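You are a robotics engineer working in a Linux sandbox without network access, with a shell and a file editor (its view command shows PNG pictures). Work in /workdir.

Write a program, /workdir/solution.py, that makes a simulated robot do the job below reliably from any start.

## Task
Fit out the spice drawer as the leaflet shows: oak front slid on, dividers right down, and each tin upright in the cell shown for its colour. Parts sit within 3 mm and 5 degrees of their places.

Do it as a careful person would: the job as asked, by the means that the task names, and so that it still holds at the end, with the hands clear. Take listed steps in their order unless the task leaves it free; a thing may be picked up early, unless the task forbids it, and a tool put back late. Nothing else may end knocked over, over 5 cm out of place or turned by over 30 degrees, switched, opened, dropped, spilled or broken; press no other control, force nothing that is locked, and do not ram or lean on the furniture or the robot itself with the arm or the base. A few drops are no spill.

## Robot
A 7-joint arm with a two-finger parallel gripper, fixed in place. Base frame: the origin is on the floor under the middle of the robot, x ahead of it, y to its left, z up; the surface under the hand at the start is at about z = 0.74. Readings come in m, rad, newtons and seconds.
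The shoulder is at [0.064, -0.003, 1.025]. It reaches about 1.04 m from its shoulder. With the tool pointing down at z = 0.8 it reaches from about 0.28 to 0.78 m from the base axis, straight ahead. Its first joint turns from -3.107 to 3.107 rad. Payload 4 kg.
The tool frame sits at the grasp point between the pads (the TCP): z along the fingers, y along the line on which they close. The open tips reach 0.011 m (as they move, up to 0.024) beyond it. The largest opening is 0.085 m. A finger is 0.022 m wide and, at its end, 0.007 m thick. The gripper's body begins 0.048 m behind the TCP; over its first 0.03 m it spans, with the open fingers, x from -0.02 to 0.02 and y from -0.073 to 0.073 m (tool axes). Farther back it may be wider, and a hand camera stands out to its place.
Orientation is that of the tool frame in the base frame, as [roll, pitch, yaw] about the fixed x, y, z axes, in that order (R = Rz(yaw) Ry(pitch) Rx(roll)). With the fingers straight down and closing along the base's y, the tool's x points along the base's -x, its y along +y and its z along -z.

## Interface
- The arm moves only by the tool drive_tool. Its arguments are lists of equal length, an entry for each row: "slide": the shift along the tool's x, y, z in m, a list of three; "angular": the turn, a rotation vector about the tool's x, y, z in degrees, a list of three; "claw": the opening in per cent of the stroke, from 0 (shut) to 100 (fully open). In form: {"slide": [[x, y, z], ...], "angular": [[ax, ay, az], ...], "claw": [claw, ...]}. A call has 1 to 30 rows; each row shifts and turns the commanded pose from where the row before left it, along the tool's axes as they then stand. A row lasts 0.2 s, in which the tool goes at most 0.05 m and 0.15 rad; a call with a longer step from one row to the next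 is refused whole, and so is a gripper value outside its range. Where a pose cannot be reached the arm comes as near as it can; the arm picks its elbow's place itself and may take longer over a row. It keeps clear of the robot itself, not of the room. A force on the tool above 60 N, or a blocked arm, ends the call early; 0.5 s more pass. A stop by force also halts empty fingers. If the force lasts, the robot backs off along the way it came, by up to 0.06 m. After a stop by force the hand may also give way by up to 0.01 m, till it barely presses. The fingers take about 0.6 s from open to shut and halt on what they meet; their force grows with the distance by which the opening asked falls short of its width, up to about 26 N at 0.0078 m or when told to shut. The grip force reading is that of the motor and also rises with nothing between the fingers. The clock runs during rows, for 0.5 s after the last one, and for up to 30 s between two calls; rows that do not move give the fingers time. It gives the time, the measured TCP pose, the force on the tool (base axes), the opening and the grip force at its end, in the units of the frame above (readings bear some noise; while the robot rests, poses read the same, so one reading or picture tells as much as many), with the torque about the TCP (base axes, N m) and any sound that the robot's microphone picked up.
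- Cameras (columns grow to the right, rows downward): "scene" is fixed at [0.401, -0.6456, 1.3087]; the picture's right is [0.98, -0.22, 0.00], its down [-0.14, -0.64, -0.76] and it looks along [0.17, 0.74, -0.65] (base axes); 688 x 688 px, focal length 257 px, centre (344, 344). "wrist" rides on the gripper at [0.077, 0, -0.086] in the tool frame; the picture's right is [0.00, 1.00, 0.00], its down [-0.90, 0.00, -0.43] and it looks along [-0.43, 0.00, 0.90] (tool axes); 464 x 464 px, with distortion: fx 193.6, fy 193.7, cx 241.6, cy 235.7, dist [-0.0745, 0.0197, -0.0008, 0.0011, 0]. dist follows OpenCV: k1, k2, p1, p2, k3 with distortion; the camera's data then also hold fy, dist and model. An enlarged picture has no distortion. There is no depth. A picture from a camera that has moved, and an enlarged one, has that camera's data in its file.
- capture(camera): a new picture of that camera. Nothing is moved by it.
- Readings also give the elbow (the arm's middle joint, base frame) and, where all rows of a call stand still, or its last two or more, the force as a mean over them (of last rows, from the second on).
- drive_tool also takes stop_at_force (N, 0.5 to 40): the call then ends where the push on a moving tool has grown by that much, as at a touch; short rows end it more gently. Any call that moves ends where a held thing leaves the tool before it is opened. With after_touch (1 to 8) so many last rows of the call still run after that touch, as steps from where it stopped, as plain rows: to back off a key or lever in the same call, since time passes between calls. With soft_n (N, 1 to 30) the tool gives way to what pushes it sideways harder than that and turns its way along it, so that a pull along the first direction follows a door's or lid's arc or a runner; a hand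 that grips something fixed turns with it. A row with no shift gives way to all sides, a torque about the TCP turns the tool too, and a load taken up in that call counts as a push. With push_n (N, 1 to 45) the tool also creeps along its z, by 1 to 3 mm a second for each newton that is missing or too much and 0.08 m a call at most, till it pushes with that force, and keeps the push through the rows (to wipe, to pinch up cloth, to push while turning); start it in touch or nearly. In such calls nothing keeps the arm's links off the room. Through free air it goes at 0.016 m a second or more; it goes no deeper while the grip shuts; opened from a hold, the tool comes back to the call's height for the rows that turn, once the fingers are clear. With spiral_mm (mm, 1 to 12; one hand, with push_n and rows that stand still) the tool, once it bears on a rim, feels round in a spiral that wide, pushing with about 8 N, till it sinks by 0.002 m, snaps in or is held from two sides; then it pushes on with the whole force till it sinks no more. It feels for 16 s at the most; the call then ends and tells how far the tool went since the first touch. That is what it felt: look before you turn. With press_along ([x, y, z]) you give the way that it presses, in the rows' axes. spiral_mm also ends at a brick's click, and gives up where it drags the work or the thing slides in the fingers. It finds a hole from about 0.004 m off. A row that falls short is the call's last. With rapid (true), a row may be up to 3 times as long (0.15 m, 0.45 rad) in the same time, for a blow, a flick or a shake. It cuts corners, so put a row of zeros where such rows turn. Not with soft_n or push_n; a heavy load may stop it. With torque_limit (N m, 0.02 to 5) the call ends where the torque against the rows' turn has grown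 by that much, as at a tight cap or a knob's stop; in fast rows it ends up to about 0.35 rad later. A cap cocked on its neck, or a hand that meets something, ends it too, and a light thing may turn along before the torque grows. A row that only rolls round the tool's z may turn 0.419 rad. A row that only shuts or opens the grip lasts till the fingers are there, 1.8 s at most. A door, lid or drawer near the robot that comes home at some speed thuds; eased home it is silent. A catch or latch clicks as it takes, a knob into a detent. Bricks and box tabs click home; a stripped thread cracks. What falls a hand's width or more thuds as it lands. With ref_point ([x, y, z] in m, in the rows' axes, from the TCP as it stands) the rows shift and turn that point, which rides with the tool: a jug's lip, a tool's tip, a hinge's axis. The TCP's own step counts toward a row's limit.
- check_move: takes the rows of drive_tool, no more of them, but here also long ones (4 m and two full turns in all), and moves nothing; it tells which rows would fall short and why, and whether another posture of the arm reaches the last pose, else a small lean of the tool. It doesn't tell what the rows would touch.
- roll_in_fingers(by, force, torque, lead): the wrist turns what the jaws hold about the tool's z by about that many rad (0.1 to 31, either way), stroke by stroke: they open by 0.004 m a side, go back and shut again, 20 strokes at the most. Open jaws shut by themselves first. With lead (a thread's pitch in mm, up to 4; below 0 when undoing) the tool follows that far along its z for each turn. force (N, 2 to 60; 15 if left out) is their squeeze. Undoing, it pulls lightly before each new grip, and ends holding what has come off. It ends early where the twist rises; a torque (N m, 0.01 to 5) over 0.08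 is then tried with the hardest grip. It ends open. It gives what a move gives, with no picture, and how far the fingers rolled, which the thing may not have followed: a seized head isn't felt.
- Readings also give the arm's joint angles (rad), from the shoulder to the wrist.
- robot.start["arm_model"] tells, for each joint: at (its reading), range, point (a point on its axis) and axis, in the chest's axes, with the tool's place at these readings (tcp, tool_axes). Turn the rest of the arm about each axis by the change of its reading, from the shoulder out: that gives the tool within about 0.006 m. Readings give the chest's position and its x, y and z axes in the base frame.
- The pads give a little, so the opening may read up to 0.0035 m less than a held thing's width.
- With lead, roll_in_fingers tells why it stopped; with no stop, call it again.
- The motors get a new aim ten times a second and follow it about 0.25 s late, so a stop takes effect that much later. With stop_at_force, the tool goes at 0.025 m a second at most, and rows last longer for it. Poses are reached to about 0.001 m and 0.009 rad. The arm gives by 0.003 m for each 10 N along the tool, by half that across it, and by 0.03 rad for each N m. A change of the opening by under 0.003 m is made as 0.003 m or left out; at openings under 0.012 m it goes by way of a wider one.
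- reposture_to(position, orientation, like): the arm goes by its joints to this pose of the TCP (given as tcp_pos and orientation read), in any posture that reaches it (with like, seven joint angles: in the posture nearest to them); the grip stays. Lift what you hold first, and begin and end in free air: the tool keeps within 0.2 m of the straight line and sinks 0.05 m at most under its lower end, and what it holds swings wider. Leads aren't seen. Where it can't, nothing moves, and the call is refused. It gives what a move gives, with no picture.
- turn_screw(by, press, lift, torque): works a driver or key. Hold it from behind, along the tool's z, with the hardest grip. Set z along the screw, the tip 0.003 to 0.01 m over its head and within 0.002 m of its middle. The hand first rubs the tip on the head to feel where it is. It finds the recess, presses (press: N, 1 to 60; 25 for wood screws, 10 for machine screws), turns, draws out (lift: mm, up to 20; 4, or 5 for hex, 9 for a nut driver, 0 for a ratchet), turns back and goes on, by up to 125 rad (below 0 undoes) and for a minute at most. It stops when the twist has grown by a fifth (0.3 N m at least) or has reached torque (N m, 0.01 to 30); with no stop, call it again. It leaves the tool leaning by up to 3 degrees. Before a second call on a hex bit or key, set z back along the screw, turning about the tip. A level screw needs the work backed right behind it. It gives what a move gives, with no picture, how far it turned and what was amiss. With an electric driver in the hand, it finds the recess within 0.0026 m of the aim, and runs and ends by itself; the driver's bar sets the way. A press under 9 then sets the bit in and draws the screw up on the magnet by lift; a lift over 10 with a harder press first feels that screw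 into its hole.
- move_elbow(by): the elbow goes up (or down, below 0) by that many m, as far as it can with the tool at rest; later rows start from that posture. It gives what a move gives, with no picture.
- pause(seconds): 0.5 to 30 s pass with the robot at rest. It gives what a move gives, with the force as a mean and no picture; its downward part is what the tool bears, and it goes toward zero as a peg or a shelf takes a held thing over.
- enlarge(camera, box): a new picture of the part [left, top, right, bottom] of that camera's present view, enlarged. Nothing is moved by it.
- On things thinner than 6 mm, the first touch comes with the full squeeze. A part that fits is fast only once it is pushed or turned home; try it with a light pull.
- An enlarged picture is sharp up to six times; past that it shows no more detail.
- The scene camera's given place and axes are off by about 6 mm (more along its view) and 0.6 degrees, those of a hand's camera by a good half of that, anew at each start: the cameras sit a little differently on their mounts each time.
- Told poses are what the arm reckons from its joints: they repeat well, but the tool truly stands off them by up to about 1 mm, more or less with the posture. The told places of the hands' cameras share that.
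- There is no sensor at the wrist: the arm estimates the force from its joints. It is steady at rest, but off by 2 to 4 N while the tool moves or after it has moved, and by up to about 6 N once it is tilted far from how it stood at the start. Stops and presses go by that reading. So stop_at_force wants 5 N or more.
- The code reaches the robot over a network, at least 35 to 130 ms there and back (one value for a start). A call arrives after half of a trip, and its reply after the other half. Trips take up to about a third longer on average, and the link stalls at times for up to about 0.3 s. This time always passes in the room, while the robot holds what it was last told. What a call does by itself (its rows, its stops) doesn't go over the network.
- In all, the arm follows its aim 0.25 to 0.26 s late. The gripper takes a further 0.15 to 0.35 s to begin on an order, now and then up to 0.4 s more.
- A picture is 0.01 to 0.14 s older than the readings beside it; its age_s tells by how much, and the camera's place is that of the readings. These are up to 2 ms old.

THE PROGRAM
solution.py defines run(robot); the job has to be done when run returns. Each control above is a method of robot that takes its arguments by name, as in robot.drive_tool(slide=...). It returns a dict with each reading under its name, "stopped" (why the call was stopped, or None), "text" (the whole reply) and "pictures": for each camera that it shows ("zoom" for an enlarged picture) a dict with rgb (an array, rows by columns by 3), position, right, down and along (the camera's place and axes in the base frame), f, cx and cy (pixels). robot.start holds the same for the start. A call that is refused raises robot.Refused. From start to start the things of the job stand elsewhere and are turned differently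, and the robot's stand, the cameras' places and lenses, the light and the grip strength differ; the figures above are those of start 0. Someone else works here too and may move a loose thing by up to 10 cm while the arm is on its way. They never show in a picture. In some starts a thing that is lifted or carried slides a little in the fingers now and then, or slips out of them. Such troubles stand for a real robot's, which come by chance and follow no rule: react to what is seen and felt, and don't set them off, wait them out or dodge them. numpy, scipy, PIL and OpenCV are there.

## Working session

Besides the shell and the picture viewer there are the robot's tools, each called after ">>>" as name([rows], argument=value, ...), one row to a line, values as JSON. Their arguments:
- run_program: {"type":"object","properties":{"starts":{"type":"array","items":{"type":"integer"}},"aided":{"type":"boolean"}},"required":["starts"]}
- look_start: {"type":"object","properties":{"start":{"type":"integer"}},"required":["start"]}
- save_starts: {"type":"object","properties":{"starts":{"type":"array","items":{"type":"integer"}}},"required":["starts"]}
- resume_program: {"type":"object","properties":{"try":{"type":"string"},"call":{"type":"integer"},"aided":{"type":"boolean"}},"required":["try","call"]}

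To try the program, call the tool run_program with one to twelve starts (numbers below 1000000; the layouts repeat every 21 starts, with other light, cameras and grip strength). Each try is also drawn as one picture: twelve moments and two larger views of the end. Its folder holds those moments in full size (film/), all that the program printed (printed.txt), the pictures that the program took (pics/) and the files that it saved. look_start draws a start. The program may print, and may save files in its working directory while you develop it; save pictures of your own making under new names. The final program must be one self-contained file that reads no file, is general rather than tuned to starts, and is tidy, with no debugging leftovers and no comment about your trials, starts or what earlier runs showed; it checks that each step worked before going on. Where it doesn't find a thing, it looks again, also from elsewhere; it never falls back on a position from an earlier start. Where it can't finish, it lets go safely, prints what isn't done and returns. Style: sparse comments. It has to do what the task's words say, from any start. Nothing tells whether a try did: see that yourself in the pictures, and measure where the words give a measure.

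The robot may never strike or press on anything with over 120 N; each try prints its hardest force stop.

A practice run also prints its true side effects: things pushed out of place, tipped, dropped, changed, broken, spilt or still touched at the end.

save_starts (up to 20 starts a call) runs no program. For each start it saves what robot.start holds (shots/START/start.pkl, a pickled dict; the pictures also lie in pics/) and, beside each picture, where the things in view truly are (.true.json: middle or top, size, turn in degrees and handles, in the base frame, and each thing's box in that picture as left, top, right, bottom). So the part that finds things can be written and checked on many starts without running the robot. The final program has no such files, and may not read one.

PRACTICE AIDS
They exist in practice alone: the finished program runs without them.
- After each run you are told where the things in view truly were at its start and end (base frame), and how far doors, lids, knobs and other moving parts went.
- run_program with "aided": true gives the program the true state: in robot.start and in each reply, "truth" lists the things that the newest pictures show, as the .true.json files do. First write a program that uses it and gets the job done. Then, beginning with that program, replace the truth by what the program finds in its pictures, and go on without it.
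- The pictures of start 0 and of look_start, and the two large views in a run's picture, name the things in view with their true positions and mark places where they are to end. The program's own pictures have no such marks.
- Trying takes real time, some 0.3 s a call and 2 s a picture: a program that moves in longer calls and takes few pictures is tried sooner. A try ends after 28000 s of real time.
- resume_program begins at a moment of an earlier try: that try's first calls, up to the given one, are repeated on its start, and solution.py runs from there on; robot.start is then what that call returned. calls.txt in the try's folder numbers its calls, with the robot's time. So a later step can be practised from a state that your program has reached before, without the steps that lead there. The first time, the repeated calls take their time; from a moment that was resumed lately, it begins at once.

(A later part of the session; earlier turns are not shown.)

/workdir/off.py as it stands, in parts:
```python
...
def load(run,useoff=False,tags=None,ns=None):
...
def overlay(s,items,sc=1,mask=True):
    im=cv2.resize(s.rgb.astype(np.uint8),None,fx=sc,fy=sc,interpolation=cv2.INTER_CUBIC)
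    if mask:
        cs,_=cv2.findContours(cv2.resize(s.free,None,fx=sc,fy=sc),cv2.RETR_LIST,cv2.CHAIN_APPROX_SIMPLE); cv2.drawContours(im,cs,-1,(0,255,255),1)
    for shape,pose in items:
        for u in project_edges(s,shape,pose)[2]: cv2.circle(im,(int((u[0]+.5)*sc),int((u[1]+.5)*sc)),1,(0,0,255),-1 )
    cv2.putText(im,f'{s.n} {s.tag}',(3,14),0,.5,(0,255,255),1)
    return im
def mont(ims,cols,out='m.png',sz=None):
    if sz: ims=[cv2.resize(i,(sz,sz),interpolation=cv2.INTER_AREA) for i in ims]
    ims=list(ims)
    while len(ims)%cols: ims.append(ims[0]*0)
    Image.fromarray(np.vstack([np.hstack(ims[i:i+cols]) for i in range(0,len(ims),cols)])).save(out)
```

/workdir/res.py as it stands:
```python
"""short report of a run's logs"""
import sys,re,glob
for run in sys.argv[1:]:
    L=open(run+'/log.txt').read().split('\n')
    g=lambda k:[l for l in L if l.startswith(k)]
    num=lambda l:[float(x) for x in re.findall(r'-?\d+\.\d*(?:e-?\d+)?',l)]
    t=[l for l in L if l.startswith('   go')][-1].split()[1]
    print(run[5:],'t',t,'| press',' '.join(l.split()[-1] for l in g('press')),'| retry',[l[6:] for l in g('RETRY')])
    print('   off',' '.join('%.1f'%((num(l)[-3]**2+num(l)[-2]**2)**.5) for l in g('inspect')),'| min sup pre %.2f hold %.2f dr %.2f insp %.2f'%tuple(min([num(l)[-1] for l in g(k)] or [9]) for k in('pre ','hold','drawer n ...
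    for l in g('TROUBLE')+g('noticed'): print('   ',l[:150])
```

>>> run_program(starts=[42,44,47,48,50,51,52,53,54,55])

```text
start 42: the program ran to its end; ended at 707 s after 386 calls; force stops 0; side effects: none; picture: runs/020_start42/film.png
truly, at the start (base frame, m): oak drawer front middle [0.751, -0.314, 0.786], turned 14.0 degrees; long divider middle [0.785, -0.006, 0.767], turned -85.0 degrees; short divider middle [0.715, -0.088, 0.767], turned -85.0 degrees; short divider middle [0.703, 0.063, 0.767], turned -85.0 degrees; short divider middle [0.753, -0.085, 0.767], turned -85.0 degrees; short divider middle [0.741, 0.066, 0.767], turned -85.0 degrees; cinnamon tin middle [0.505, 0.166, 0.782], turned -154.0 degrees; paprika tin middle [0.388, 0.165, 0.782], turned 8.0 degrees; turmeric tin middle [0.42, -0.275, 0.782], turned -114.0 degrees; thyme tin middle [0.71, 0.175, 0.782], turned -78.0 degrees; cloves tin middle [0.566, 0.255, 0.782], turned 50.0 degrees; ginger tin middle [0.635, -0.302, 0.782], turned 130.0 degrees; poppy seeds tin middle [0.746, 0.271, 0.782], turned -94.0 degrees; mace tin middle [0.594, 0.148, 0.782], turned -100.0 degrees; nutmeg tin middle [0.597, -0.395, 0.782], turned -82.0 degrees; juniper tin middle [0.528, -0.283, 0.782], turned -68.0 degrees
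truly, at the end (base frame, m): oak drawer front middle [0.571, -0.228, 0.787], turned -90.0 degrees; long divider middle [0.572, -0.06, 0.769], turned 90.0 degrees; short divider middle [0.572, -0.09, 0.769], turned 180.0 degrees; short divider middle [0.572, 0.03, 0.769], turned 180.0 degrees; short divider middle [0.572, -0.03, 0.769], turned 180.0 degrees; short divider middle [0.572, -0.15, 0.769], turned 180.0 degrees; cinnamon tin middle [0.604, 0.06, 0.789], turned -130.0 degrees; paprika tin middle [0.604, 0.0, 0.789], turned 26.0 degrees; turmeric tin middle [0.603, -0.06, 0.789], turned -122.0 degrees; thyme tin middle [0.603, -0.12, 0.789], turned -139.0 degrees; cloves tin middle [0.602, -0.18, 0.789], turned -21.0 degrees; ginger tin middle [0.542, 0.06, 0.789], turned -158.0 degrees; poppy seeds tin middle [0.541, -0.001, 0.789], turned -72.0 degrees; mace tin middle [0.543, -0.059, 0.789], turned -116.0 degrees; nutmeg tin middle [0.542, -0.12, 0.789], turned -91.0 degrees; juniper tin middle [0.541, -0.179, 0.789], turned -37.0 degrees
The drawer is fitted out.

start 44: the program ran to its end; ended at 782 s after 419 calls; force stops 0; side effects: none; picture: runs/020_start44/film.png
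truly, at the start (base frame, m): oak drawer front middle [0.775, -0.306, 0.786], turned 9.0 degrees; long divider middle [0.788, -0.021, 0.767], turned -90.0 degrees; short divider middle [0.712, -0.097, 0.767], turned -90.0 degrees; short divider middle [0.712, 0.055, 0.767], turned -90.0 degrees; short divider middle [0.75, -0.097, 0.767], turned -90.0 degrees; short divider middle [0.75, 0.055, 0.767], turned -90.0 degrees; cinnamon tin middle [0.649, 0.264, 0.782], turned 63.0 degrees; paprika tin middle [0.508, 0.16, 0.782], turned -129.0 degrees; turmeric tin middle [0.479, -0.436, 0.782], turned -60.0 degrees; thyme tin middle [0.728, 0.168, 0.782], turned -81.0 degrees; cloves tin middle [0.419, 0.277, 0.782], turned -52.0 degrees; ginger tin middle [0.664, -0.307, 0.782], turned -153.0 degrees; poppy seeds tin middle [0.745, 0.242, 0.782], turned -81.0 degrees; mace tin middle [0.609, 0.178, 0.782], turned -102.0 degrees; nutmeg tin middle [0.539, -0.304, 0.782], turned -74.0 degrees; juniper tin middle [0.45, -0.283, 0.782], turned -80.0 degrees
truly, at the end (base frame, m): oak drawer front middle [0.571, -0.224, 0.787], turned -90.0 degrees; long divider middle [0.569, -0.057, 0.769], turned 90.0 degrees; short divider middle [0.569, -0.027, 0.769], turned -179.0 degrees; short divider middle [0.569, 0.033, 0.769], turned -180.0 degrees; short divider middle [0.57, -0.147, 0.769], turned -180.0 degrees; short divider middle [0.57, -0.087, 0.769], turned -180.0 degrees; cinnamon tin middle [0.599, 0.065, 0.789], turned 85.0 degrees; paprika tin middle [0.599, 0.006, 0.789], turned -107.0 degrees; turmeric tin middle [0.6, -0.056, 0.789], turned -58.0 degrees; thyme tin middle [0.6, -0.116, 0.789], turned -155.0 degrees; cloves tin middle [0.6, -0.176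, 0.789], turned -134.0 degrees; ginger tin middle [0.538, 0.064, 0.789], turned -81.0 degrees; poppy seeds tin middle [0.538, 0.003, 0.789], turned -55.0 degrees; mace tin middle [0.54, -0.058, 0.789], turned -163.0 degrees; nutmeg tin middle [0.54, -0.117, 0.789], turned -86.0 degrees; juniper tin middle [0.541, -0.176, 0.789], turned -89.0 degrees
short divider 1: the short divider slipped out of the fingers
The drawer is fitted out.

start 47: the program ran to its end; ended at 688 s after 358 calls; force stops 0; side effects: none; picture: runs/020_start47/film.png
truly, at the start (base frame, m): oak drawer front middle [0.757, -0.377, 0.786], turned -4.0 degrees; long divider middle [0.774, -0.068, 0.767], turned -79.0 degrees; short divider middle [0.715, -0.157, 0.767], turned -79.0 degrees; short divider middle [0.685, -0.008, 0.767], turned -79.0 degrees; short divider middle [0.752, -0.15, 0.767], turned -79.0 degrees; short divider middle [0.722, -0.001, 0.767], turned -79.0 degrees; cinnamon tin middle [0.634, 0.244, 0.782], turned -95.0 degrees; paprika tin middle [0.395, 0.049, 0.782], turned -102.0 degrees; turmeric tin middle [0.491, -0.484, 0.782], turned -70.0 degrees; thyme tin middle [0.743, 0.135, 0.782], turned -82.0 degrees; cloves tin middle [0.564, 0.212, 0.782], turned -87.0 degrees; ginger tin middle [0.687, -0.316, 0.782], turned -126.0 degrees; poppy seeds tin middle [0.713, 0.226, 0.782], turned -77.0 degrees; mace tin middle [0.632, 0.127, 0.782], turned -87.0 degrees; nutmeg tin middle [0.694, -0.397, 0.782], turned -82.0 degrees; juniper tin middle [0.491, -0.405, 0.782], turned -87.0 degrees
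truly, at the end (base frame, m): oak drawer front middle [0.567, -0.276, 0.787], turned -89.0 degrees; long divider middle [0.566, -0.109, 0.769], turned 91.0 degrees; short divider middle [0.567, -0.199, 0.769], turned -180.0 degrees; short divider middle [0.565, -0.019, 0.769], turned -180.0 degrees; short divider middle [0.566, -0.139, 0.769], turned -180.0 degrees; short divider middle [0.565, -0.079, 0.769], turned -179.0 degrees; cinnamon tin middle [0.593, 0.011, 0.789], turned -73.0 degrees; paprika tin middle [0.594, -0.048, 0.789], turned -154.0 degrees; turmeric tin middle [0.595, -0.109, 0.789], turned -67.0 degrees; thyme tin middle [0.595, -0.169, 0.789], turned -138.0 degrees; cloves tin middle [0.596, -0.228, 0.789], turned -154.0 degrees; ginger tin middle [0.534, 0.011, 0.789], turned -54.0 degrees; poppy seeds tin middle [0.535, -0.05, 0.789], turned -141.0 degrees; mace tin middle [0.534, -0.109, 0.789], turned -144.0 degrees; nutmeg tin middle [0.537, -0.169, 0.789], turned -95.0 degrees; juniper tin middle [0.537, -0.229, 0.789], turned -88.0 degrees
The drawer is fitted out.

start 48: the program ran to its end; ended at 481 s after 224 calls; force stops 0; side effects: none; picture: runs/020_start48/film.png
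truly, at the start (base frame, m): oak drawer front middle [0.795, -0.247, 0.786], turned -3.0 degrees; long divider middle [0.764, 0.026, 0.767], turned -79.0 degrees; short divider middle [0.704, -0.063, 0.767], turned -79.0 degrees; short divider middle [0.675, 0.086, 0.767], turned -79.0 degrees; short divider middle [0.742, -0.056, 0.767], turned -79.0 degrees; short divider middle [0.712, 0.093, 0.767], turned -79.0 degrees; cinnamon tin middle [0.614, 0.318, 0.782], turned -120.0 degrees; paprika tin middle [0.561, 0.217, 0.782], turned -96.0 degrees; turmeric tin middle [0.42, -0.277, 0.782], turned -130.0 degrees; thyme tin middle [0.722, 0.225, 0.782], turned -70.0 degrees; cloves tin middle [0.422, 0.247, 0.782], turned -65.0 degrees; ginger tin middle [0.615, -0.231, 0.782], turned -133.0 degrees; poppy seeds tin middle [0.713, 0.325, 0.782], turned -132.0 degrees; mace tin middle [0.637, 0.222, 0.782], turned -105.0 degrees; nutmeg tin middle [0.556, -0.365, 0.782], turned -49.0 degrees; juniper tin middle [0.397, -0.165, 0.782], turned 106.0 degrees
truly, at the end (base frame, m): oak drawer front middle [0.848, -0.255, 0.783], turned 14.0 degrees; long divider middle [0.764, 0.026, 0.767], turned -79.0 degrees; short divider middle [0.704, -0.063, 0.767], turned -79.0 degrees; short divider middle [0.675, 0.086, 0.767], turned -79.0 degrees; short divider middle [0.742, -0.056, 0.767], turned -79.0 degrees; short divider middle [0.712, 0.093, 0.767], turned -79.0 degrees; cinnamon tin middle [0.614, 0.318, 0.782], turned -120.0 degrees; paprika tin middle [0.561, 0.217, 0.782], turned -96.0 degrees; turmeric tin middle [0.42, -0.277, 0.782], turned -130.0 degrees; thyme tin middle [0.722, 0.225, 0.782], turned -70.0 degrees; cloves tin middle [0.422,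 0.247, 0.782], turned -65.0 degrees; ginger tin middle [0.615, -0.231, 0.782], turned -133.0 degrees; poppy seeds tin middle [0.713, 0.325, 0.782], turned -132.0 degrees; mace tin middle [0.637, 0.222, 0.782], turned -105.0 degrees; nutmeg tin middle [0.556, -0.365, 0.782], turned -49.0 degrees; juniper tin middle [0.397, -0.165, 0.782], turned 106.0 degrees
oak front: the oak front slipped out of the fingers
oak front: the oak front is not to be found
oak front: the oak front is not to be found
Not done: oak front, long divider, short divider 1, short divider 2, short divider 3, short divider 4, cinnamon tin, paprika tin, turmeric tin, thyme tin, cloves tin, ginger tin, poppy seed tin, mace tin, nutmeg tin, juniper tin

start 50: the program ran to its end; ended at 687 s after 368 calls; force stops 0; side effects: none; picture: runs/020_start50/film.png
truly, at the start (base frame, m): oak drawer front middle [0.705, -0.363, 0.786], turned -11.0 degrees; long divider middle [0.751, -0.069, 0.767], turned -91.0 degrees; short divider middle [0.674, -0.144, 0.767], turned -91.0 degrees; short divider middle [0.676, 0.008, 0.767], turned -91.0 degrees; short divider middle [0.712, -0.145, 0.767], turned -91.0 degrees; short divider middle [0.714, 0.007, 0.767], turned -91.0 degrees; cinnamon tin middle [0.507, 0.109, 0.782], turned -135.0 degrees; paprika tin middle [0.442, 0.016, 0.782], turned -68.0 degrees; turmeric tin middle [0.433, -0.444, 0.782], turned -73.0 degrees; thyme tin middle [0.743, 0.127, 0.782], turned -99.0 degrees; cloves tin middle [0.486, 0.195, 0.782], turned -24.0 degrees; ginger tin middle [0.615, -0.37, 0.782], turned -104.0 degrees; poppy seeds tin middle [0.705, 0.223, 0.782], turned -118.0 degrees; mace tin middle [0.624, 0.106, 0.782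], turned -77.0 degrees; nutmeg tin middle [0.537, -0.418, 0.782], turned -70.0 degrees; juniper tin middle [0.461, -0.316, 0.782], turned -88.0 degrees
truly, at the end (base frame, m): oak drawer front middle [0.567, -0.277, 0.787], turned -90.0 degrees; long divider middle [0.567, -0.11, 0.769], turned 90.0 degrees; short divider middle [0.567, -0.2, 0.769], turned -180.0 degrees; short divider middle [0.567, -0.14, 0.769], turned 180.0 degrees; short divider middle [0.567, -0.02, 0.769], turned -180.0 degrees; short divider middle [0.568, -0.08, 0.769], turned 180.0 degrees; cinnamon tin middle [0.598, 0.01, 0.789], turned -104.0 degrees; paprika tin middle [0.597, -0.049, 0.789], turned -115.0 degrees; turmeric tin middle [0.597, -0.11, 0.789], turned -68.0 degrees; thyme tin middle [0.598, -0.17, 0.789], turned -154.0 degrees; cloves tin middle [0.596, -0.23, 0.789], turned -94.0 degrees; ginger tin middle [0.538, 0.01, 0.789], turned -26.0 degrees; poppy seeds tin middle [0.537, -0.051, 0.789], turned 179.0 degrees; mace tin middle [0.537, -0.11, 0.789], turned -132.0 degrees; nutmeg tin middle [0.537, -0.169, 0.789], turned -72.0 degrees; juniper tin middle [0.537, -0.23, 0.789], turned -140.0 degrees
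The drawer is fitted out.

start 51: the program ran to its end; ended at 738 s after 404 calls; force stops 0; side effects: none; picture: runs/020_start51/film.png
truly, at the start (base frame, m): oak drawer front middle [0.729, -0.35, 0.786], turned -20.0 degrees; long divider middle [0.75, -0.034, 0.767], turned -91.0 degrees; short divider middle [0.673, -0.109, 0.767], turned -91.0 degrees; short divider middle [0.676, 0.043, 0.767], turned -91.0 degrees; short divider middle [0.711, -0.11, 0.767], turned -91.0 degrees; short divider middle [0.714, 0.042, 0.767], turned -91.0 degrees; cinnamon tin middle [0.622, 0.288, 0.782], turned -140.0 degrees; paprika tin middle [0.52, 0.169, 0.782], turned -78.0 degrees; turmeric tin middle [0.42, -0.336, 0.782], turned -106.0 degrees; thyme tin middle [0.714, 0.177, 0.782], turned -92.0 degrees; cloves tin middle [0.461, 0.287, 0.782], turned -58.0 degrees; ginger tin middle [0.635, -0.313, 0.782], turned -176.0 degrees; poppy seeds tin middle [0.723, 0.289, 0.782], turned -113.0 degrees; mace tin middle [0.62, 0.181, 0.782], turned -116.0 degrees; nutmeg tin middle [0.604, -0.428, 0.782], turned 25.0 degrees; juniper tin middle [0.547, -0.329, 0.782], turned -53.0 degrees
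truly, at the end (base frame, m): oak drawer front middle [0.569, -0.228, 0.787], turned -90.0 degrees; long divider middle [0.569, -0.06, 0.769], turned 90.0 degrees; short divider middle [0.569, 0.03, 0.769], turned 0.0 degrees; short divider middle [0.569, -0.15, 0.769], turned -180.0 degrees; short divider middle [0.569, -0.03, 0.769], turned -180.0 degrees; short divider middle [0.569, -0.09, 0.769], turned -180.0 degrees; cinnamon tin middle [0.599, 0.059, 0.789], turned -122.0 degrees; paprika tin middle [0.6, -0.001, 0.789], turned -143.0 degrees; turmeric tin middle [0.6, -0.061, 0.789], turned -108.0 degrees; thyme tin middle [0.598, -0.121, 0.789], turned -152.0 degrees; cloves tin middle [0.6, -0.182, 0.789], turned -138.0 degrees; ginger tin middle [0.537, 0.06, 0.789], turned -102.0 degrees; poppy seeds tin middle [0.538, 0.0, 0.789], turned 179.0 degrees; mace tin middle [0.537, -0.06, 0.789], turned -179.0 degrees; nutmeg tin middle [0.538, -0.121, 0.789], turned 18.0 degrees; juniper tin middle [0.539, -0.179, 0.789], turned -64.0 degrees
poppy seed tin: the tin is no longer where it was
The drawer is fitted out.

start 52: the program ran to its end; ended at 748 s after 413 calls; force stops 0; side effects: none; picture: runs/020_start52/film.png
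truly, at the start (base frame, m): oak drawer front middle [0.711, -0.399, 0.786], turned -7.0 degrees; long divider middle [0.746, -0.053, 0.767], turned -89.0 degrees; short divider middle [0.67, -0.13, 0.767], turned -89.0 degrees; short divider middle [0.669, 0.022, 0.767], turned -89.0 degrees; short divider middle [0.708, -0.129, 0.767], turned -89.0 degrees; short divider middle [0.707, 0.023, 0.767], turned -89.0 degrees; cinnamon tin middle [0.603, 0.206, 0.782], turned -89.0 degrees; paprika tin middle [0.425, 0.091, 0.782], turned -92.0 degrees; turmeric tin middle [0.513, -0.486, 0.782], turned -43.0 degrees; thyme tin middle [0.688, 0.135, 0.782], turned -73.0 degrees; cloves tin middle [0.431, 0.202, 0.782], turned -33.0 degrees; ginger tin middle [0.624, -0.356, 0.782], turned -40.0 degrees; poppy seeds tin middle [0.794, 0.201, 0.782], turned -141.0 degrees; mace tin middle [0.609, 0.102, 0.782], turned -81.0 degrees; nutmeg tin middle [0.539, -0.39, 0.782], turned -86.0 degrees; juniper tin middle [0.435, -0.365, 0.782], turned -53.0 degrees
truly, at the end (base frame, m): oak drawer front middle [0.566, -0.278, 0.787], turned -90.0 degrees; long divider middle [0.566, -0.111, 0.769], turned 90.0 degrees; short divider middle [0.566, -0.141, 0.769], turned 0.0 degrees; short divider middle [0.567, -0.021, 0.769], turned 180.0 degrees; short divider middle [0.566, -0.081, 0.769], turned 180.0 degrees; short divider middle [0.566, -0.201, 0.769], turned 180.0 degrees; cinnamon tin middle [0.598, 0.008, 0.789], turned -70.0 degrees; paprika tin middle [0.596, -0.052, 0.789], turned -147.0 degrees; turmeric tin middle [0.597, -0.112, 0.789], turned -41.0 degrees; thyme tin middle [0.597, -0.171, 0.789], turned -130.0 degrees; cloves tin middle [0.595, -0.232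, 0.789], turned -108.0 degrees; ginger tin middle [0.538, 0.008, 0.789], turned 37.0 degrees; poppy seeds tin middle [0.536, -0.05, 0.789], turned 158.0 degrees; mace tin middle [0.537, -0.111, 0.789], turned -108.0 degrees; nutmeg tin middle [0.536, -0.171, 0.789], turned -92.0 degrees; juniper tin middle [0.536, -0.231, 0.789], turned -54.0 degrees
juniper tin: the tin slipped out of the fingers
The drawer is fitted out.

start 53: the program ran to its end; ended at 776 s after 424 calls; force stops 0; side effects: none; picture: runs/020_start53/film.png
truly, at the start (base frame, m): oak drawer front middle [0.736, -0.18, 0.786], turned -29.0 degrees; long divider middle [0.755, 0.118, 0.767], turned -93.0 degrees; short divider middle [0.675, 0.047, 0.767], turned -93.0 degrees; short divider middle [0.683, 0.198, 0.767], turned -93.0 degrees; short divider middle [0.713, 0.045, 0.767], turned -93.0 degrees; short divider middle [0.721, 0.196, 0.767], turned -93.0 degrees; cinnamon tin middle [0.629, 0.447, 0.782], turned -123.0 degrees; paprika tin middle [0.434, 0.32, 0.782], turned -112.0 degrees; turmeric tin middle [0.466, -0.254, 0.782], turned -113.0 degrees; thyme tin middle [0.718, 0.318, 0.782], turned -45.0 degrees; cloves tin middle [0.512, 0.412, 0.782], turned -22.0 degrees; ginger tin middle [0.634, -0.135, 0.782], turned -137.0 degrees; poppy seeds tin middle [0.715, 0.452, 0.782], turned -136.0 degrees; mace tin middle [0.612, 0.287, 0.782], turned -91.0 degrees; nutmeg tin middle [0.587, -0.226, 0.782], turned -47.0 degrees; juniper tin middle [0.435, -0.033, 0.782], turned -20.0 degrees
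truly, at the end (base frame, m): oak drawer front middle [0.572, -0.077, 0.787], turned -90.0 degrees; long divider middle [0.572, 0.09, 0.769], turned -90.0 degrees; short divider middle [0.572, 0.06, 0.769], turned 180.0 degrees; short divider middle [0.572, 0.12, 0.769], turned 180.0 degrees; short divider middle [0.572, 0.0, 0.769], turned 180.0 degrees; short divider middle [0.573, 0.18, 0.769], turned 180.0 degrees; cinnamon tin middle [0.603, 0.21, 0.789], turned -116.0 degrees; paprika tin middle [0.603, 0.149, 0.789], turned -108.0 degrees; turmeric tin middle [0.604, 0.089, 0.789], turned -36.0 degrees; thyme tin middle [0.602, 0.029, 0.789], turned -26.0 degrees; cloves tin middle [0.601, -0.03, 0.789], turned -109.0 degrees; ginger tin middle [0.543, 0.21, 0.789], turned -36.0 degrees; poppy seeds tin middle [0.542, 0.151, 0.789], turned -127.0 degrees; mace tin middle [0.542, 0.089, 0.789], turned -119.0 degrees; nutmeg tin middle [0.542, 0.029, 0.789], turned 20.0 degrees; juniper tin middle [0.541, -0.03, 0.789], turned -60.0 degrees
oak front: the oak front slipped out of the fingers
The drawer is fitted out.

start 54: the program ran to its end; ended at 720 s after 400 calls; force stops 0; side effects: none; picture: runs/020_start54/film.png
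truly, at the start (base frame, m): oak drawer front middle [0.704, -0.427, 0.786], turned -3.0 degrees; long divider middle [0.779, -0.141, 0.767], turned -83.0 degrees; short divider middle [0.713, -0.225, 0.767], turned -83.0 degrees; short divider middle [0.695, -0.074, 0.767], turned -83.0 degrees; short divider middle [0.751, -0.221, 0.767], turned -83.0 degrees; short divider middle [0.732, -0.07, 0.767], turned -83.0 degrees; cinnamon tin middle [0.488, 0.058, 0.782], turned -96.0 degrees; paprika tin middle [0.425, -0.026, 0.782], turned -81.0 degrees; turmeric tin middle [0.517, -0.543, 0.782], turned -107.0 degrees; thyme tin middle [0.686, 0.069, 0.782], turned -65.0 degrees; cloves tin middle [0.599, 0.18, 0.782], turned -89.0 degrees; ginger tin middle [0.641, -0.369, 0.782], turned -170.0 degrees; poppy seeds tin middle [0.753, 0.145, 0.782], turned 99.0 degrees; mace tin middle [0.608, 0.085, 0.782], turned -90.0 degrees; nutmeg tin middle [0.572, -0.451, 0.782], turned -69.0 degrees; juniper tin middle [0.463, -0.417, 0.782], turned -54.0 degrees
truly, at the end (base frame, m): oak drawer front middle [0.57, -0.321, 0.787], turned -90.0 degrees; long divider middle [0.57, -0.155, 0.769], turned 90.0 degrees; short divider middle [0.57, -0.125, 0.769], turned -180.0 degrees; short divider middle [0.57, -0.064, 0.769], turned -180.0 degrees; short divider middle [0.57, -0.245, 0.769], turned -180.0 degrees; short divider middle [0.57, -0.185, 0.769], turned 180.0 degrees; cinnamon tin middle [0.601, -0.034, 0.789], turned -148.0 degrees; paprika tin middle [0.601, -0.094, 0.789], turned -122.0 degrees; turmeric tin middle [0.601, -0.155, 0.789], turned -102.0 degrees; thyme tin middle [0.601, -0.214, 0.789], turned -116.0 degrees; cloves tin middle [0.6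, -0.275, 0.789], turned -152.0 degrees; ginger tin middle [0.541, -0.034, 0.789], turned -152.0 degrees; poppy seeds tin middle [0.541, -0.094, 0.789], turned 43.0 degrees; mace tin middle [0.538, -0.155, 0.789], turned -144.0 degrees; nutmeg tin middle [0.54, -0.214, 0.789], turned -73.0 degrees; juniper tin middle [0.539, -0.275, 0.789], turned -53.0 degrees
mace tin: the tin is no longer where it was
The drawer is fitted out.

start 55: the program ran to its end; ended at 683 s after 387 calls; force stops 0; side effects: none; picture: runs/020_start55/film.png
truly, at the start (base frame, m): oak drawer front middle [0.755, -0.444, 0.786], turned -16.0 degrees; long divider middle [0.756, -0.095, 0.767], turned -87.0 degrees; short divider middle [0.683, -0.175, 0.767], turned -87.0 degrees; short divider middle [0.676, -0.023, 0.767], turned -87.0 degrees; short divider middle [0.721, -0.173, 0.767], turned -87.0 degrees; short divider middle [0.714, -0.021, 0.767], turned -87.0 degrees; cinnamon tin middle [0.506, 0.075, 0.782], turned -97.0 degrees; paprika tin middle [0.417, 0.065, 0.782], turned -77.0 degrees; turmeric tin middle [0.509, -0.525, 0.782], turned -104.0 degrees; thyme tin middle [0.688, 0.085, 0.782], turned -73.0 degrees; cloves tin middle [0.508, 0.152, 0.782], turned -48.0 degrees; ginger tin middle [0.652, -0.386, 0.782], turned -136.0 degrees; poppy seeds tin middle [0.723, 0.183, 0.782], turned -123.0 degrees; mace tin middle [0.611, 0.075, 0.782], turned -86.0 degrees; nutmeg tin middle [0.646, -0.517, 0.782], turned -106.0 degrees; juniper tin middle [0.426, -0.43, 0.782], turned -20.0 degrees
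truly, at the end (base frame, m): oak drawer front middle [0.569, -0.326, 0.787], turned -90.0 degrees; long divider middle [0.569, -0.159, 0.769], turned 90.0 degrees; short divider middle [0.569, -0.069, 0.769], turned 180.0 degrees; short divider middle [0.569, -0.188, 0.769], turned 180.0 degrees; short divider middle [0.568, -0.249, 0.769], turned 180.0 degrees; short divider middle [0.569, -0.129, 0.769], turned 180.0 degrees; cinnamon tin middle [0.6, -0.038, 0.789], turned -170.0 degrees; paprika tin middle [0.6, -0.098, 0.789], turned -132.0 degrees; turmeric tin middle [0.599, -0.158, 0.789], turned -100.0 degrees; thyme tin middle [0.599, -0.217, 0.789], turned -126.0 degrees; cloves tin middle [0.598, -0.279, 0.789], turned -112.0 degrees; ginger tin middle [0.538, -0.04, 0.789], turned -147.0 degrees; poppy seeds tin middle [0.539, -0.099, 0.789], turned 177.0 degrees; mace tin middle [0.54, -0.158, 0.789], turned -139.0 degrees; nutmeg tin middle [0.539, -0.218, 0.789], turned -109.0 degrees; juniper tin middle [0.538, -0.279, 0.789], turned -16.0 degrees
cinnamon tin: the tin is no longer where it was
The drawer is fitted out.
```

```bash
cd /workdir && python3 res.py runs/020* | cut -c1-260; for r in 44 48 52 53; do echo "--- $r"; grep -m1 "TROUBLE" -B5 runs/020_start$r/log.txt | cut -c1-200; done
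```

```text
020_start42 t 707.5 | press 1.6 -0.4 -0.3 -0.0 -0.2 -0.2 | retry []
   off 1.2 0.4 0.4 0.3 0.4 0.1 1.5 1.5 1.5 1.7 1.1 1.9 0.8 2.2 0.3 2.0 0.9 2.0 0.7 1.1 0.8 1.6 1.5 1.3 0.9 0.8 0.3 1.2 0.5 0.8 0.7 | min sup pre 0.45 hold 0.45 dr 0.37 insp 0.41 margin 9.0 closer 0
020_start44 t 782.2 | press 1.2 -0.6 -0.6 -0.6 -0.7 -0.7 | retry []
   off 0.1 1.0 0.3 0.1 0.9 0.3 0.9 1.6 0.3 1.8 1.6 0.8 1.8 0.7 0.9 0.9 2.0 1.6 1.3 0.5 1.6 0.8 1.7 0.3 0.5 0.6 0.6 0.8 1.0 0.3 1.3 | min sup pre 0.45 hold 0.37 dr 0.43 insp 0.49 margin 6.8 closer 1
    TROUBLE 179.6 the short divider slipped out of the fingers
020_start47 t 687.9 | press 1.1 -0.5 -0.5 -0.6 -0.4 -0.5 | retry []
   off 0.4 0.5 2.8 0.9 0.4 0.4 0.9 1.2 0.6 0.7 0.7 0.1 1.7 1.4 0.9 0.8 0.5 1.4 1.4 0.6 0.8 0.7 0.1 1.1 0.8 0.8 0.5 | min sup pre 0.46 hold 0.38 dr 0.41 insp 0.41 margin 8.2 closer 0
020_start48 t 480.7 | press  | retry []
   off  | min sup pre 0.55 hold 9.00 dr 9.00 insp 9.00 margin 0 closer 18
    TROUBLE 141.4 the oak front slipped out of the fingers
    TROUBLE 301.0 the oak front is not to be found
    TROUBLE 474.4 the oak front is not to be found
020_start50 t 687.4 | press -0.1 -2.1 -1.9 -1.9 -2.1 -1.8 | retry ['long divider']
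   off 0.3 0.2 0.3 1.1 0.4 0.2 0.1 0.2 0.9 0.7 1.2 1.2 1.0 0.3 1.7 0.4 0.0 0.4 0.5 0.9 0.8 1.1 1.0 0.9 0.6 0.3 0.1 | min sup pre 0.48 hold 0.45 dr 0.32 insp 0.48 margin 7.5 closer 0
020_start51 t 737.9 | press 0.7 -1.4 -1.3 -1.2 -1.3 -1.4 | retry ['long divider']
   off 0.9 0.8 1.2 0.7 0.3 0.0 0.8 1.3 1.4 0.7 1.1 1.5 1.8 0.2 1.1 1.9 1.1 1.8 0.8 0.7 1.3 1.3 0.8 1.2 1.7 0.3 1.2 1.1 0.8 | min sup pre 0.04 hold 0.31 dr 0.37 insp 0.42 margin 8.0 closer 0
    TROUBLE 542.6 the tin is no longer where it was
020_start52 t 747.5 | press 2.0 -0.0 0.1 0.1 -0.2 0.2 | retry ['long divider', 'short divider 3']
   off 0.6 0.3 0.9 0.8 0.8 0.2 1.1 1.2 0.9 0.8 1.0 1.4 1.7 1.0 1.9 0.4 0.5 0.1 1.0 1.2 1.1 0.8 1.1 1.3 1.1 0.4 0.6 0.1 | min sup pre 0.47 hold 0.38 dr 0.35 insp 0.44 margin 3.5 closer 0
    TROUBLE 678.8 the tin slipped out of the fingers
020_start53 t 775.7 | press -0.0 -1.8 -1.9 -1.8 -1.7 -1.7 | retry ['oak front', 'long divider']
   off 0.5 0.7 2.6 0.5 0.3 0.5 1.7 1.0 1.2 1.3 0.9 0.8 0.8 0.5 1.7 0.9 1.6 1.0 2.5 0.7 1.0 1.1 1.4 0.6 0.5 0.8 0.7 0.4 0.9 0.7 | min sup pre 0.56 hold 0.37 dr 0.45 insp 0.39 margin 4.3 closer 0
    TROUBLE 74.2 the oak front slipped out of the fingers
020_start54 t 719.5 | press 1.1 -0.8 -0.6 -0.7 -0.8 -0.8 | retry []
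   off 1.2 0.7 0.3 0.5 0.4 0.2 1.6 0.8 0.9 0.9 1.6 0.5 1.3 1.4 2.1 1.3 0.6 1.6 0.1 0.9 0.4 0.6 1.3 0.5 1.1 1.5 1.4 0.5 0.2 | min sup pre 0.03 hold 0.35 dr 0.39 insp 0.46 margin 9.7 closer 1
    TROUBLE 567.7 the tin is no longer where it was
020_start55 t 683.4 | press 2.1 0.1 0.3 0.2 0.4 0.6 | retry []
   off 0.3 0.3 0.8 0.3 0.2 0.3 0.9 1.3 0.3 1.3 1.7 0.1 2.1 1.6 1.0 1.2 0.5 1.1 0.9 1.3 0.4 1.1 0.3 1.7 0.9 1.1 0.4 1.1 | min sup pre 0.09 hold 0.35 dr 0.40 insp 0.49 margin 7.9 closer 0
    TROUBLE 340.6 the tin is no longer where it was
--- 44
grasp short divider 0.0 [0.712  0.0554 0.7924] yaw 90 lean [-0. -0.  0.] 0.022
   go 171.9 [0.712  0.0554 0.874 ] miss [-0.0632 -0.5923  1.2   ] [ 0.092 -0.229  0.173] F [ 1.5 -1.9  0. ] w 0.0224  
   go 175.8 [0.712  0.0554 0.7924] miss [ 0.6368 -0.2923  0.7591] [ 0.206 -0.229  0.173] F [ 1.5 -2.9  0.1] w 0.0224  
   go 178.2 [0.712  0.0554 0.7925] miss [ 0.6572 -0.2558  0.9642] [ 0.066 -0.2    0.151] F [ 1.6 -2.8  0.7] w 0.0059  
   go 179.6 [0.712  0.0554 0.8125] miss [ 0.357 -0.456  1.364] [ 0.066 -0.2    0.151] F [ 2.4 -1.7 -0.8] w 0.0  
TROUBLE 179.6 the short divider slipped out of the fingers
--- 48
   go 132.4 [ 0.7933 -0.2443  0.8764] miss [-1.362  0.537 -0.575] [-0.12   0.051  0.014] F [ 0.8  0.7 -0.7] w 0.0464  
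   go 134.9 [ 0.7933 -0.2443  0.8274] miss [-0.862  0.937 -0.191] [-0.292  0.001 -0.04 ] F [0.5 0.2 0.5] w 0.046  
   go 138.3 [ 0.7932 -0.2442  0.8274] miss [-0.654  0.02  -0.267] [ 0.047 -0.131  0.059] F [-0.2  0.3 -0.6] w 0.0181  
   go 139.8 [ 0.7932 -0.2442  0.8474] miss [-0.7543 -0.08    0.8333] [ 0.047 -0.131  0.059] F [ 0.2 -0.3 -2.7] w 0.0181  
   go 141.4 [ 0.7889 -0.2429  0.9367] miss [-0.146 -0.93   0.482] [-0.05  -0.088 -0.014] F [-0.1  0.2 -1.1] w 0.0  stopped in row 5: the held thing left the tool; the commanded pose is now the measure
TROUBLE 141.4 the oak front slipped out of the fingers
--- 52
   go 671.3 [ 0.4337 -0.3652  0.874 ] miss [ 0.707 -0.384 -0.6  ] [-0.091 -0.287  0.067] F [-0.7 -1.3  0.1] w 0.0725  
   go 674.1 [ 0.4337 -0.3652  0.8189] miss [-0.093 -0.184 -0.53 ] [ 0.034  0.115 -0.047] F [-1. -1.  0.] w 0.0725  
   go 676.4 [ 0.4337 -0.3652  0.8189] miss [-0.081 -0.161 -0.364] [ 0.03   0.1   -0.041] F [-0.9 -0.8 -0.3] w 0.0473  
   go 677.9 [ 0.4337 -0.3652  0.8389] miss [ 0.419 -0.761  0.336] [ 0.03   0.1   -0.041] F [-1.2 -0.7 -0.5] w 0.0473  
   go 678.8 [ 0.4337 -0.3653  0.9287] miss [ -0.333  -0.266 -49.165] [-0.042 -0.141  0.079] F [ 0.2 -1.  -0.5] w 0.0249  stopped in row 3: the held thing left the tool; the commanded pose is now the m
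TROUBLE 678.8 the tin slipped out of the fingers
--- 53
grasp oak front 0.0 [ 0.7368 -0.1817  0.8266] yaw 61 lean [-0.  0.  0.] 0.046
   go 67.9 [ 0.7368 -0.1817  0.874 ] miss [0.5538 0.2112 1.    ] [-0.091  0.172  0.016] F [ 1.5  0.3 -0.8] w 0.0461  
   go 70.4 [ 0.7368 -0.1817  0.8266] miss [0.454 0.011 0.521] [-0.091  0.172  0.016] F [-0.3  2.   1.3] w 0.0461  
   go 72.8 [ 0.7369 -0.1817  0.8266] miss [-0.1029 -0.1902  0.7563] [0.035 0.15  0.014] F [ 0.4  0.9 -0.9] w 0.018  
   go 74.2 [ 0.7369 -0.1817  0.8466] miss [ 0.697 -0.19   0.656] [0.035 0.15  0.014] F [ 0.5 -0.6  0.7] w 0.0092  
TROUBLE 74.2 the oak front slipped out of the fingers
```

View /workdir/runs/020_start48/film.png

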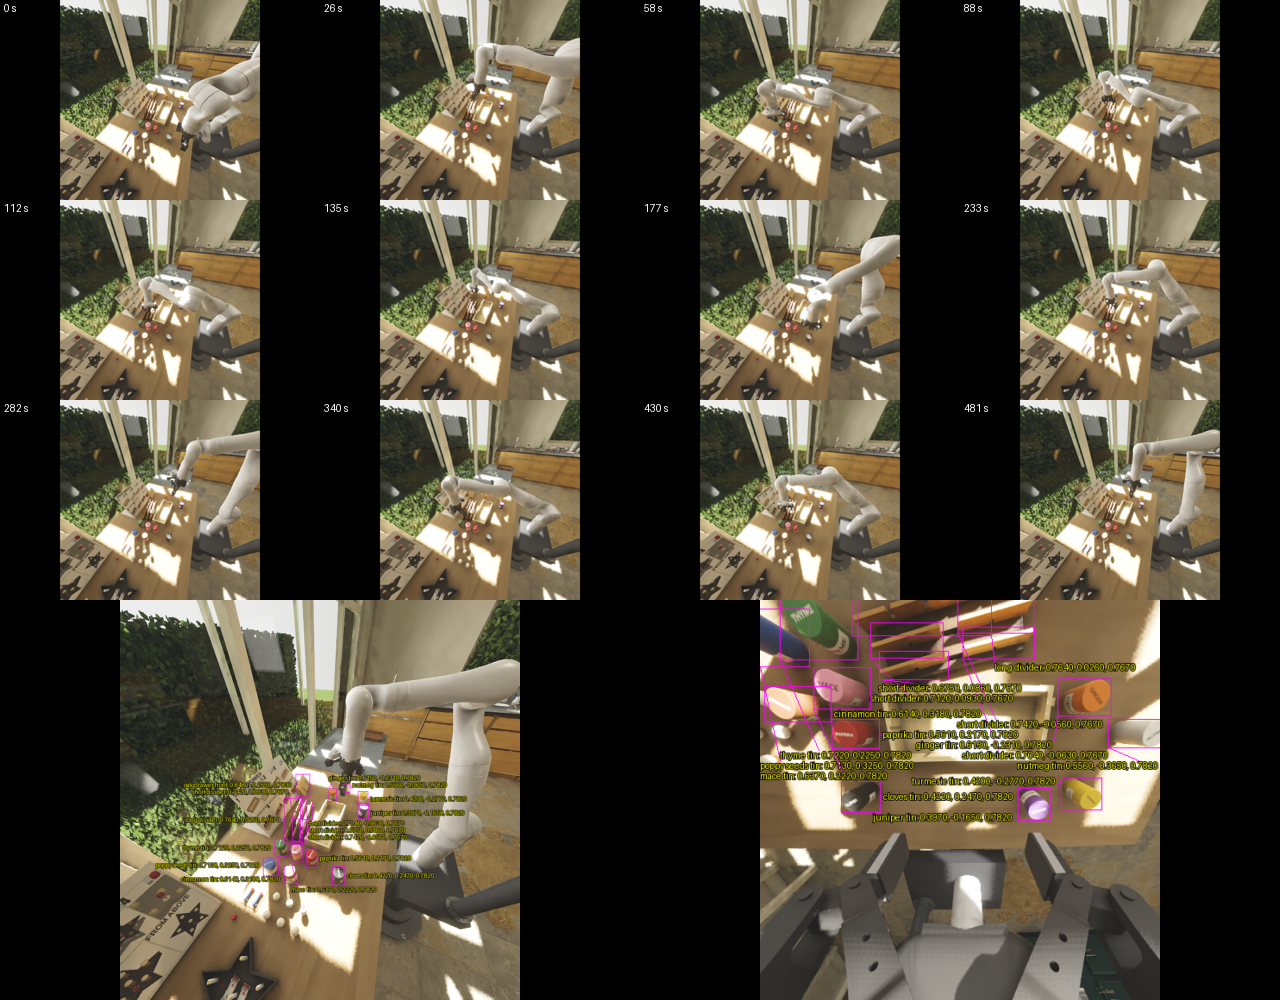

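```bash
cd /workdir && grep -v "^   go\|^==\|shot\|  part" runs/020_start48/log.txt | head -48 | cut -c1-170; grep -n "stopped" runs/020_start48/log.txt | cut -c1-200 | head; grep "shot" runs/020_start48/log.txt | awk '{print $2,$3,$4}' | tr '\n' ';' | cut -c1-1300
```

```text
drawer far [ 0.5675 -0.01    0.799 ] 0.44
drawer [ 0.5685 -0.0099  0.7988] -89.97455071728568 [0.73, 0.8, 0.62, 0.74] cal [ 1.395 -0.354  2.887] [ 0.229 -0.116  0.217]
find tin [0.54 0.65 0.51 0.5  0.52 0.45 0.62 0.64 0.39 0.39 0.24 0.21 0.05 0.13 0.09 0.17 0.15 0.11]
closer tin [0.7221 0.2252 0.8254] 0.39 0.53
closer tin [0.4232 0.2467 0.8253] 0.39 0.49
find oak front [0.54 0.11 0.12 0.1  0.18 0.18 0.15 0.19 0.14]
find long divider [0.43 0.28 0.31 0.31 0.29 0.27 0.14 0.13 0.24]
closer long divider [0.7647 0.0265 0.7895] 0.43 0.51
find short divider [0.63 0.63 0.57 0.56 0.36 0.41 0.31 0.35 0.25 0.42 0.26 0.23]
closer short divider [0.6754 0.086  0.7892] 0.57 0.58
closer short divider [0.7129 0.0935 0.7895] 0.56 0.61
grasp oak front 0.93 [ 0.7933 -0.2443  0.8275] yaw 86 lean [-8.487 -8.511  0.   ] 0.046
grasp oak front 0.93 [ 0.7933 -0.2443  0.8275] yaw 86 lean [-8.487 -8.511  0.   ] 0.046
pre [ 0.7953 -0.2464  0.8322] moved [-0.026 -0.031 -0.072] 0.2 support 0.55
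grasp oak front 0.93 [ 0.7933 -0.2443  0.8274] yaw 86 lean [-8.457 -8.541  0.   ] 0.046
TROUBLE 141.4 the oak front slipped out of the fingers
drawer far [ 0.5684 -0.0099  0.7987] 0.64
find tin [0.57 0.66 0.52 0.52 0.48 0.55 0.61 0.63 0.4  0.38 0.23 0.14 0.21 0.08 0.1  0.16 0.16 0.12]
closer tin [0.4233 0.2469 0.8252] 0.38 0.49
find oak front [0.11 0.12 0.1  0.25 0.13 0.12 0.13 0.07 0.14]
closer oak front [ 0.7081 -0.048   0.8317] 0.25 0.09
find long divider [0.44 0.29 0.32 0.18 0.29 0.25 0.24 0.25 0.27]
closer long divider [0.7649 0.0263 0.7892] 0.44 0.51
find short divider [0.64 0.65 0.58 0.57 0.34 0.41 0.31 0.34 0.44 0.26 0.17 0.45]
closer short divider [0.6756 0.0861 0.7892] 0.58 0.64
closer short divider [0.713  0.0934 0.7894] 0.57 0.62
drawer far [ 0.5683 -0.0099  0.7986] 0.66
find oak front [0.21 0.13 0.11 0.11 0.15 0.12 0.11 0.15 0.15]
closer oak front [ 0.7072 -0.0458  0.832 ] 0.21 0.13
TROUBLE 301.0 the oak front is not to be found
drawer far [ 0.5685 -0.0098  0.7986] 0.62
find tin [0.56 0.64 0.51 0.5  0.45 0.53 0.61 0.63 0.38 0.4  0.24 0.2  0.08 0.15 0.1  0.16 0.13 0.12]
closer tin [0.7221 0.2252 0.8256] 0.38 0.53
closer tin [0.4232 0.2467 0.8252] 0.4 0.48
find oak front [0.12 0.11 0.14 0.11 0.23 0.07 0.14 0.14 0.13]
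closer oak front [ 0.7077 -0.0477  0.8318] 0.23 0.12
find long divider [0.43 0.28 0.31 0.31 0.29 0.24 0.14 0.24 0.24]
closer long divider [0.7648 0.0263 0.7893] 0.43 0.51
find short divider [0.61 0.63 0.54 0.56 0.32 0.41 0.32 0.29 0.23 0.4  0.2  0.33]
closer short divider [0.6757 0.086  0.7891] 0.54 0.63
closer short divider [0.713  0.0935 0.7893] 0.56 0.6
drawer far [ 0.5684 -0.0097  0.7987] 0.66
find oak front [0.21 0.13 0.11 0.12 0.15 0.13 0.12 0.11 0.13]
closer oak front [ 0.7078 -0.0456  0.8317] 0.21 0.13
TROUBLE 474.4 the oak front is not to be found
124:   go 141.4 [ 0.7889 -0.2429  0.9367] miss [-0.146 -0.93   0.482] [-0.05  -0.088 -0.014] F [-0.1  0.2 -1.1] w 0.0  stopped in row 5: the held thing left the tool; the commanded pose is now the mea
1 survey ;2 survey ;3 survey ;4 survey ;5 survey ;6 survey ;7 survey ;8 survey ;9 drawer ;10 drawer ;11 drawer ;12 drawer ;13 round tin;14 round tin;15 round tin;16 round tin;17 round tin;18 round tin;19 round long;20 round long;21 round long;22 round short;23 round short;24 round short;25 round short;26 round short;27 round short;28 pre oak;29 wide ;30 survey ;31 survey ;32 survey ;33 survey ;34 survey ;35 survey ;36 survey ;37 survey ;38 round tin;39 round tin;40 round tin;41 round oak;42 round oak;43 round oak;44 round long;45 round long;46 round long;47 round short;48 round short;49 round short;50 round short;51 round short;52 round short;53 survey ;54 survey ;55 survey ;56 survey ;57 survey ;58 survey ;59 survey ;60 survey ;61 round oak;62 round oak;63 round oak;64 survey ;65 survey ;66 survey ;67 survey ;68 survey ;69 survey ;70 survey ;71 survey ;72 round tin;73 round tin;74 round tin;75 round tin;76 round tin;77 round tin;78 round oak;79 round oak;80 round oak;81 round long;82 round long;83 round long;84 round short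;85 round short;86 round short;87 round short;88 round short;89 round short;90 survey ;91 survey ;92 survey ;93 survey ;94 survey ;95 survey ;96 survey ;97 survey ;98 round oak;99 round oak;100 round oak;
```

```bash
cd /workdir && python3 - <<'E'
from off import *
S,eye=load('runs/020_start48',True,ns=[28,29,30,31,32,33,34,35,36,37])
mont([overlay(s,[],mask=False) for s in S if s.n in (28,29,31,32,35,36)],3)
E
head -c 600 runs/020_start48/calls.txt; sed -n 20,60p runs/020_start48/log.txt | grep go | cut -c1-150
```

```text
1 1.0 s drive_tool
2 1.8 s drive_tool
3 11.8 s reposture_to
4 11.9 s enlarge
5 14.2 s drive_tool
6 14.3 s enlarge
7 16.6 s drive_tool
8 16.7 s enlarge
9 19.6 s drive_tool
10 19.7 s enlarge
11 21.3 s drive_tool
12 21.3 s enlarge
13 24.2 s drive_tool
14 24.2 s enlarge
15 26.2 s drive_tool
16 26.3 s enlarge
17 28.3 s drive_tool
18 28.4 s enlarge
19 33.7 s drive_tool
20 33.7 s enlarge
21 36.9 s drive_tool
22 37.0 s enlarge
23 40.3 s drive_tool
24 40.4 s enlarge
25 43.6 s drive_tool
26 43.6 s enlarge
27 50.2 s drive_tool
28 50.3 s enlarge
29 54.0 s drive_tool
30 54.1 s enlarge
31 58.0 s drive_tool
   go 26.2 [0.6031 0.09   1.0798] miss [-0.694 -0.718 -0.678] [-0.296  0.204 -0.111] F [-1.2  0.2 -0.7] w 0.0853  
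   go 28.3 [0.6031 0.36   1.0798] miss [-0.994  0.182 -0.578] [-0.296  0.319 -0.111] F [ 0.1 -1.  -0.1] w 0.0853  
   go 33.7 [0.5207 0.0598 0.9128] miss [-0.376  1.63  -1.188] [ 0.32   0.172 -0.037] F [-0.5  0.8 -1.3] w 0.0853  
   go 36.9 [0.5671 0.0635 0.8828] miss [ 0.157  1.145 -0.988] [ 0.091 -0.172 -0.048] F [-0.8  0.3 -0.7] w 0.0853  
   go 40.3 [ 0.5213 -0.0802  0.9128] miss [ 0.013  1.229 -1.488] [ 0.206 -0.115 -0.323] F [ 0.9  0.3 -1.1] w 0.0853  
   go 43.6 [ 0.568  -0.1235  0.8828] miss [ 0.406  1.343 -1.588] [-0.034 -0.115  0.147] F [ 0.  -0.6  0. ] w 0.0853  
   go 50.2 [0.7222 0.2022 0.919 ] miss [ 0.044  0.624 -0.343] [-0.206 -0.115  0.019] F [-1.3  0.3 -1. ] w 0.0853  
   go 54.0 [0.7449 0.2333 0.919 ] miss [-0.369  1.337 -0.743] [-0.188 -0.084 -0.217] F [-0.4 -0.4 -0.1] w 0.0853  
   go 58.0 [0.7079 0.244  0.919 ] miss [-0.088  0.026  0.357] [-0.091  0.172 -0.111] F [-0.2  0.  -0.2] w 0.0853  
   go 64.3 [0.4294 0.224  0.9188] miss [-1.023  0.774  0.163] [ 0.321 -0.229  0.132] F [ 0.9 -0.7  0. ] w 0.0853  
   go 68.8 [0.4431 0.26   0.9188] miss [-0.295  0.483 -0.337] [ 0.091 -0.    -0.164] F [-0.3  0.1 -0.9] w 0.0853  
   go 72.4 [0.4046 0.2606 0.9188] miss [-0.398  0.946 -0.237] [-0.206  0.    -0.229] F [ 1.  -0.7 -0.9] w 0.0853  
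```

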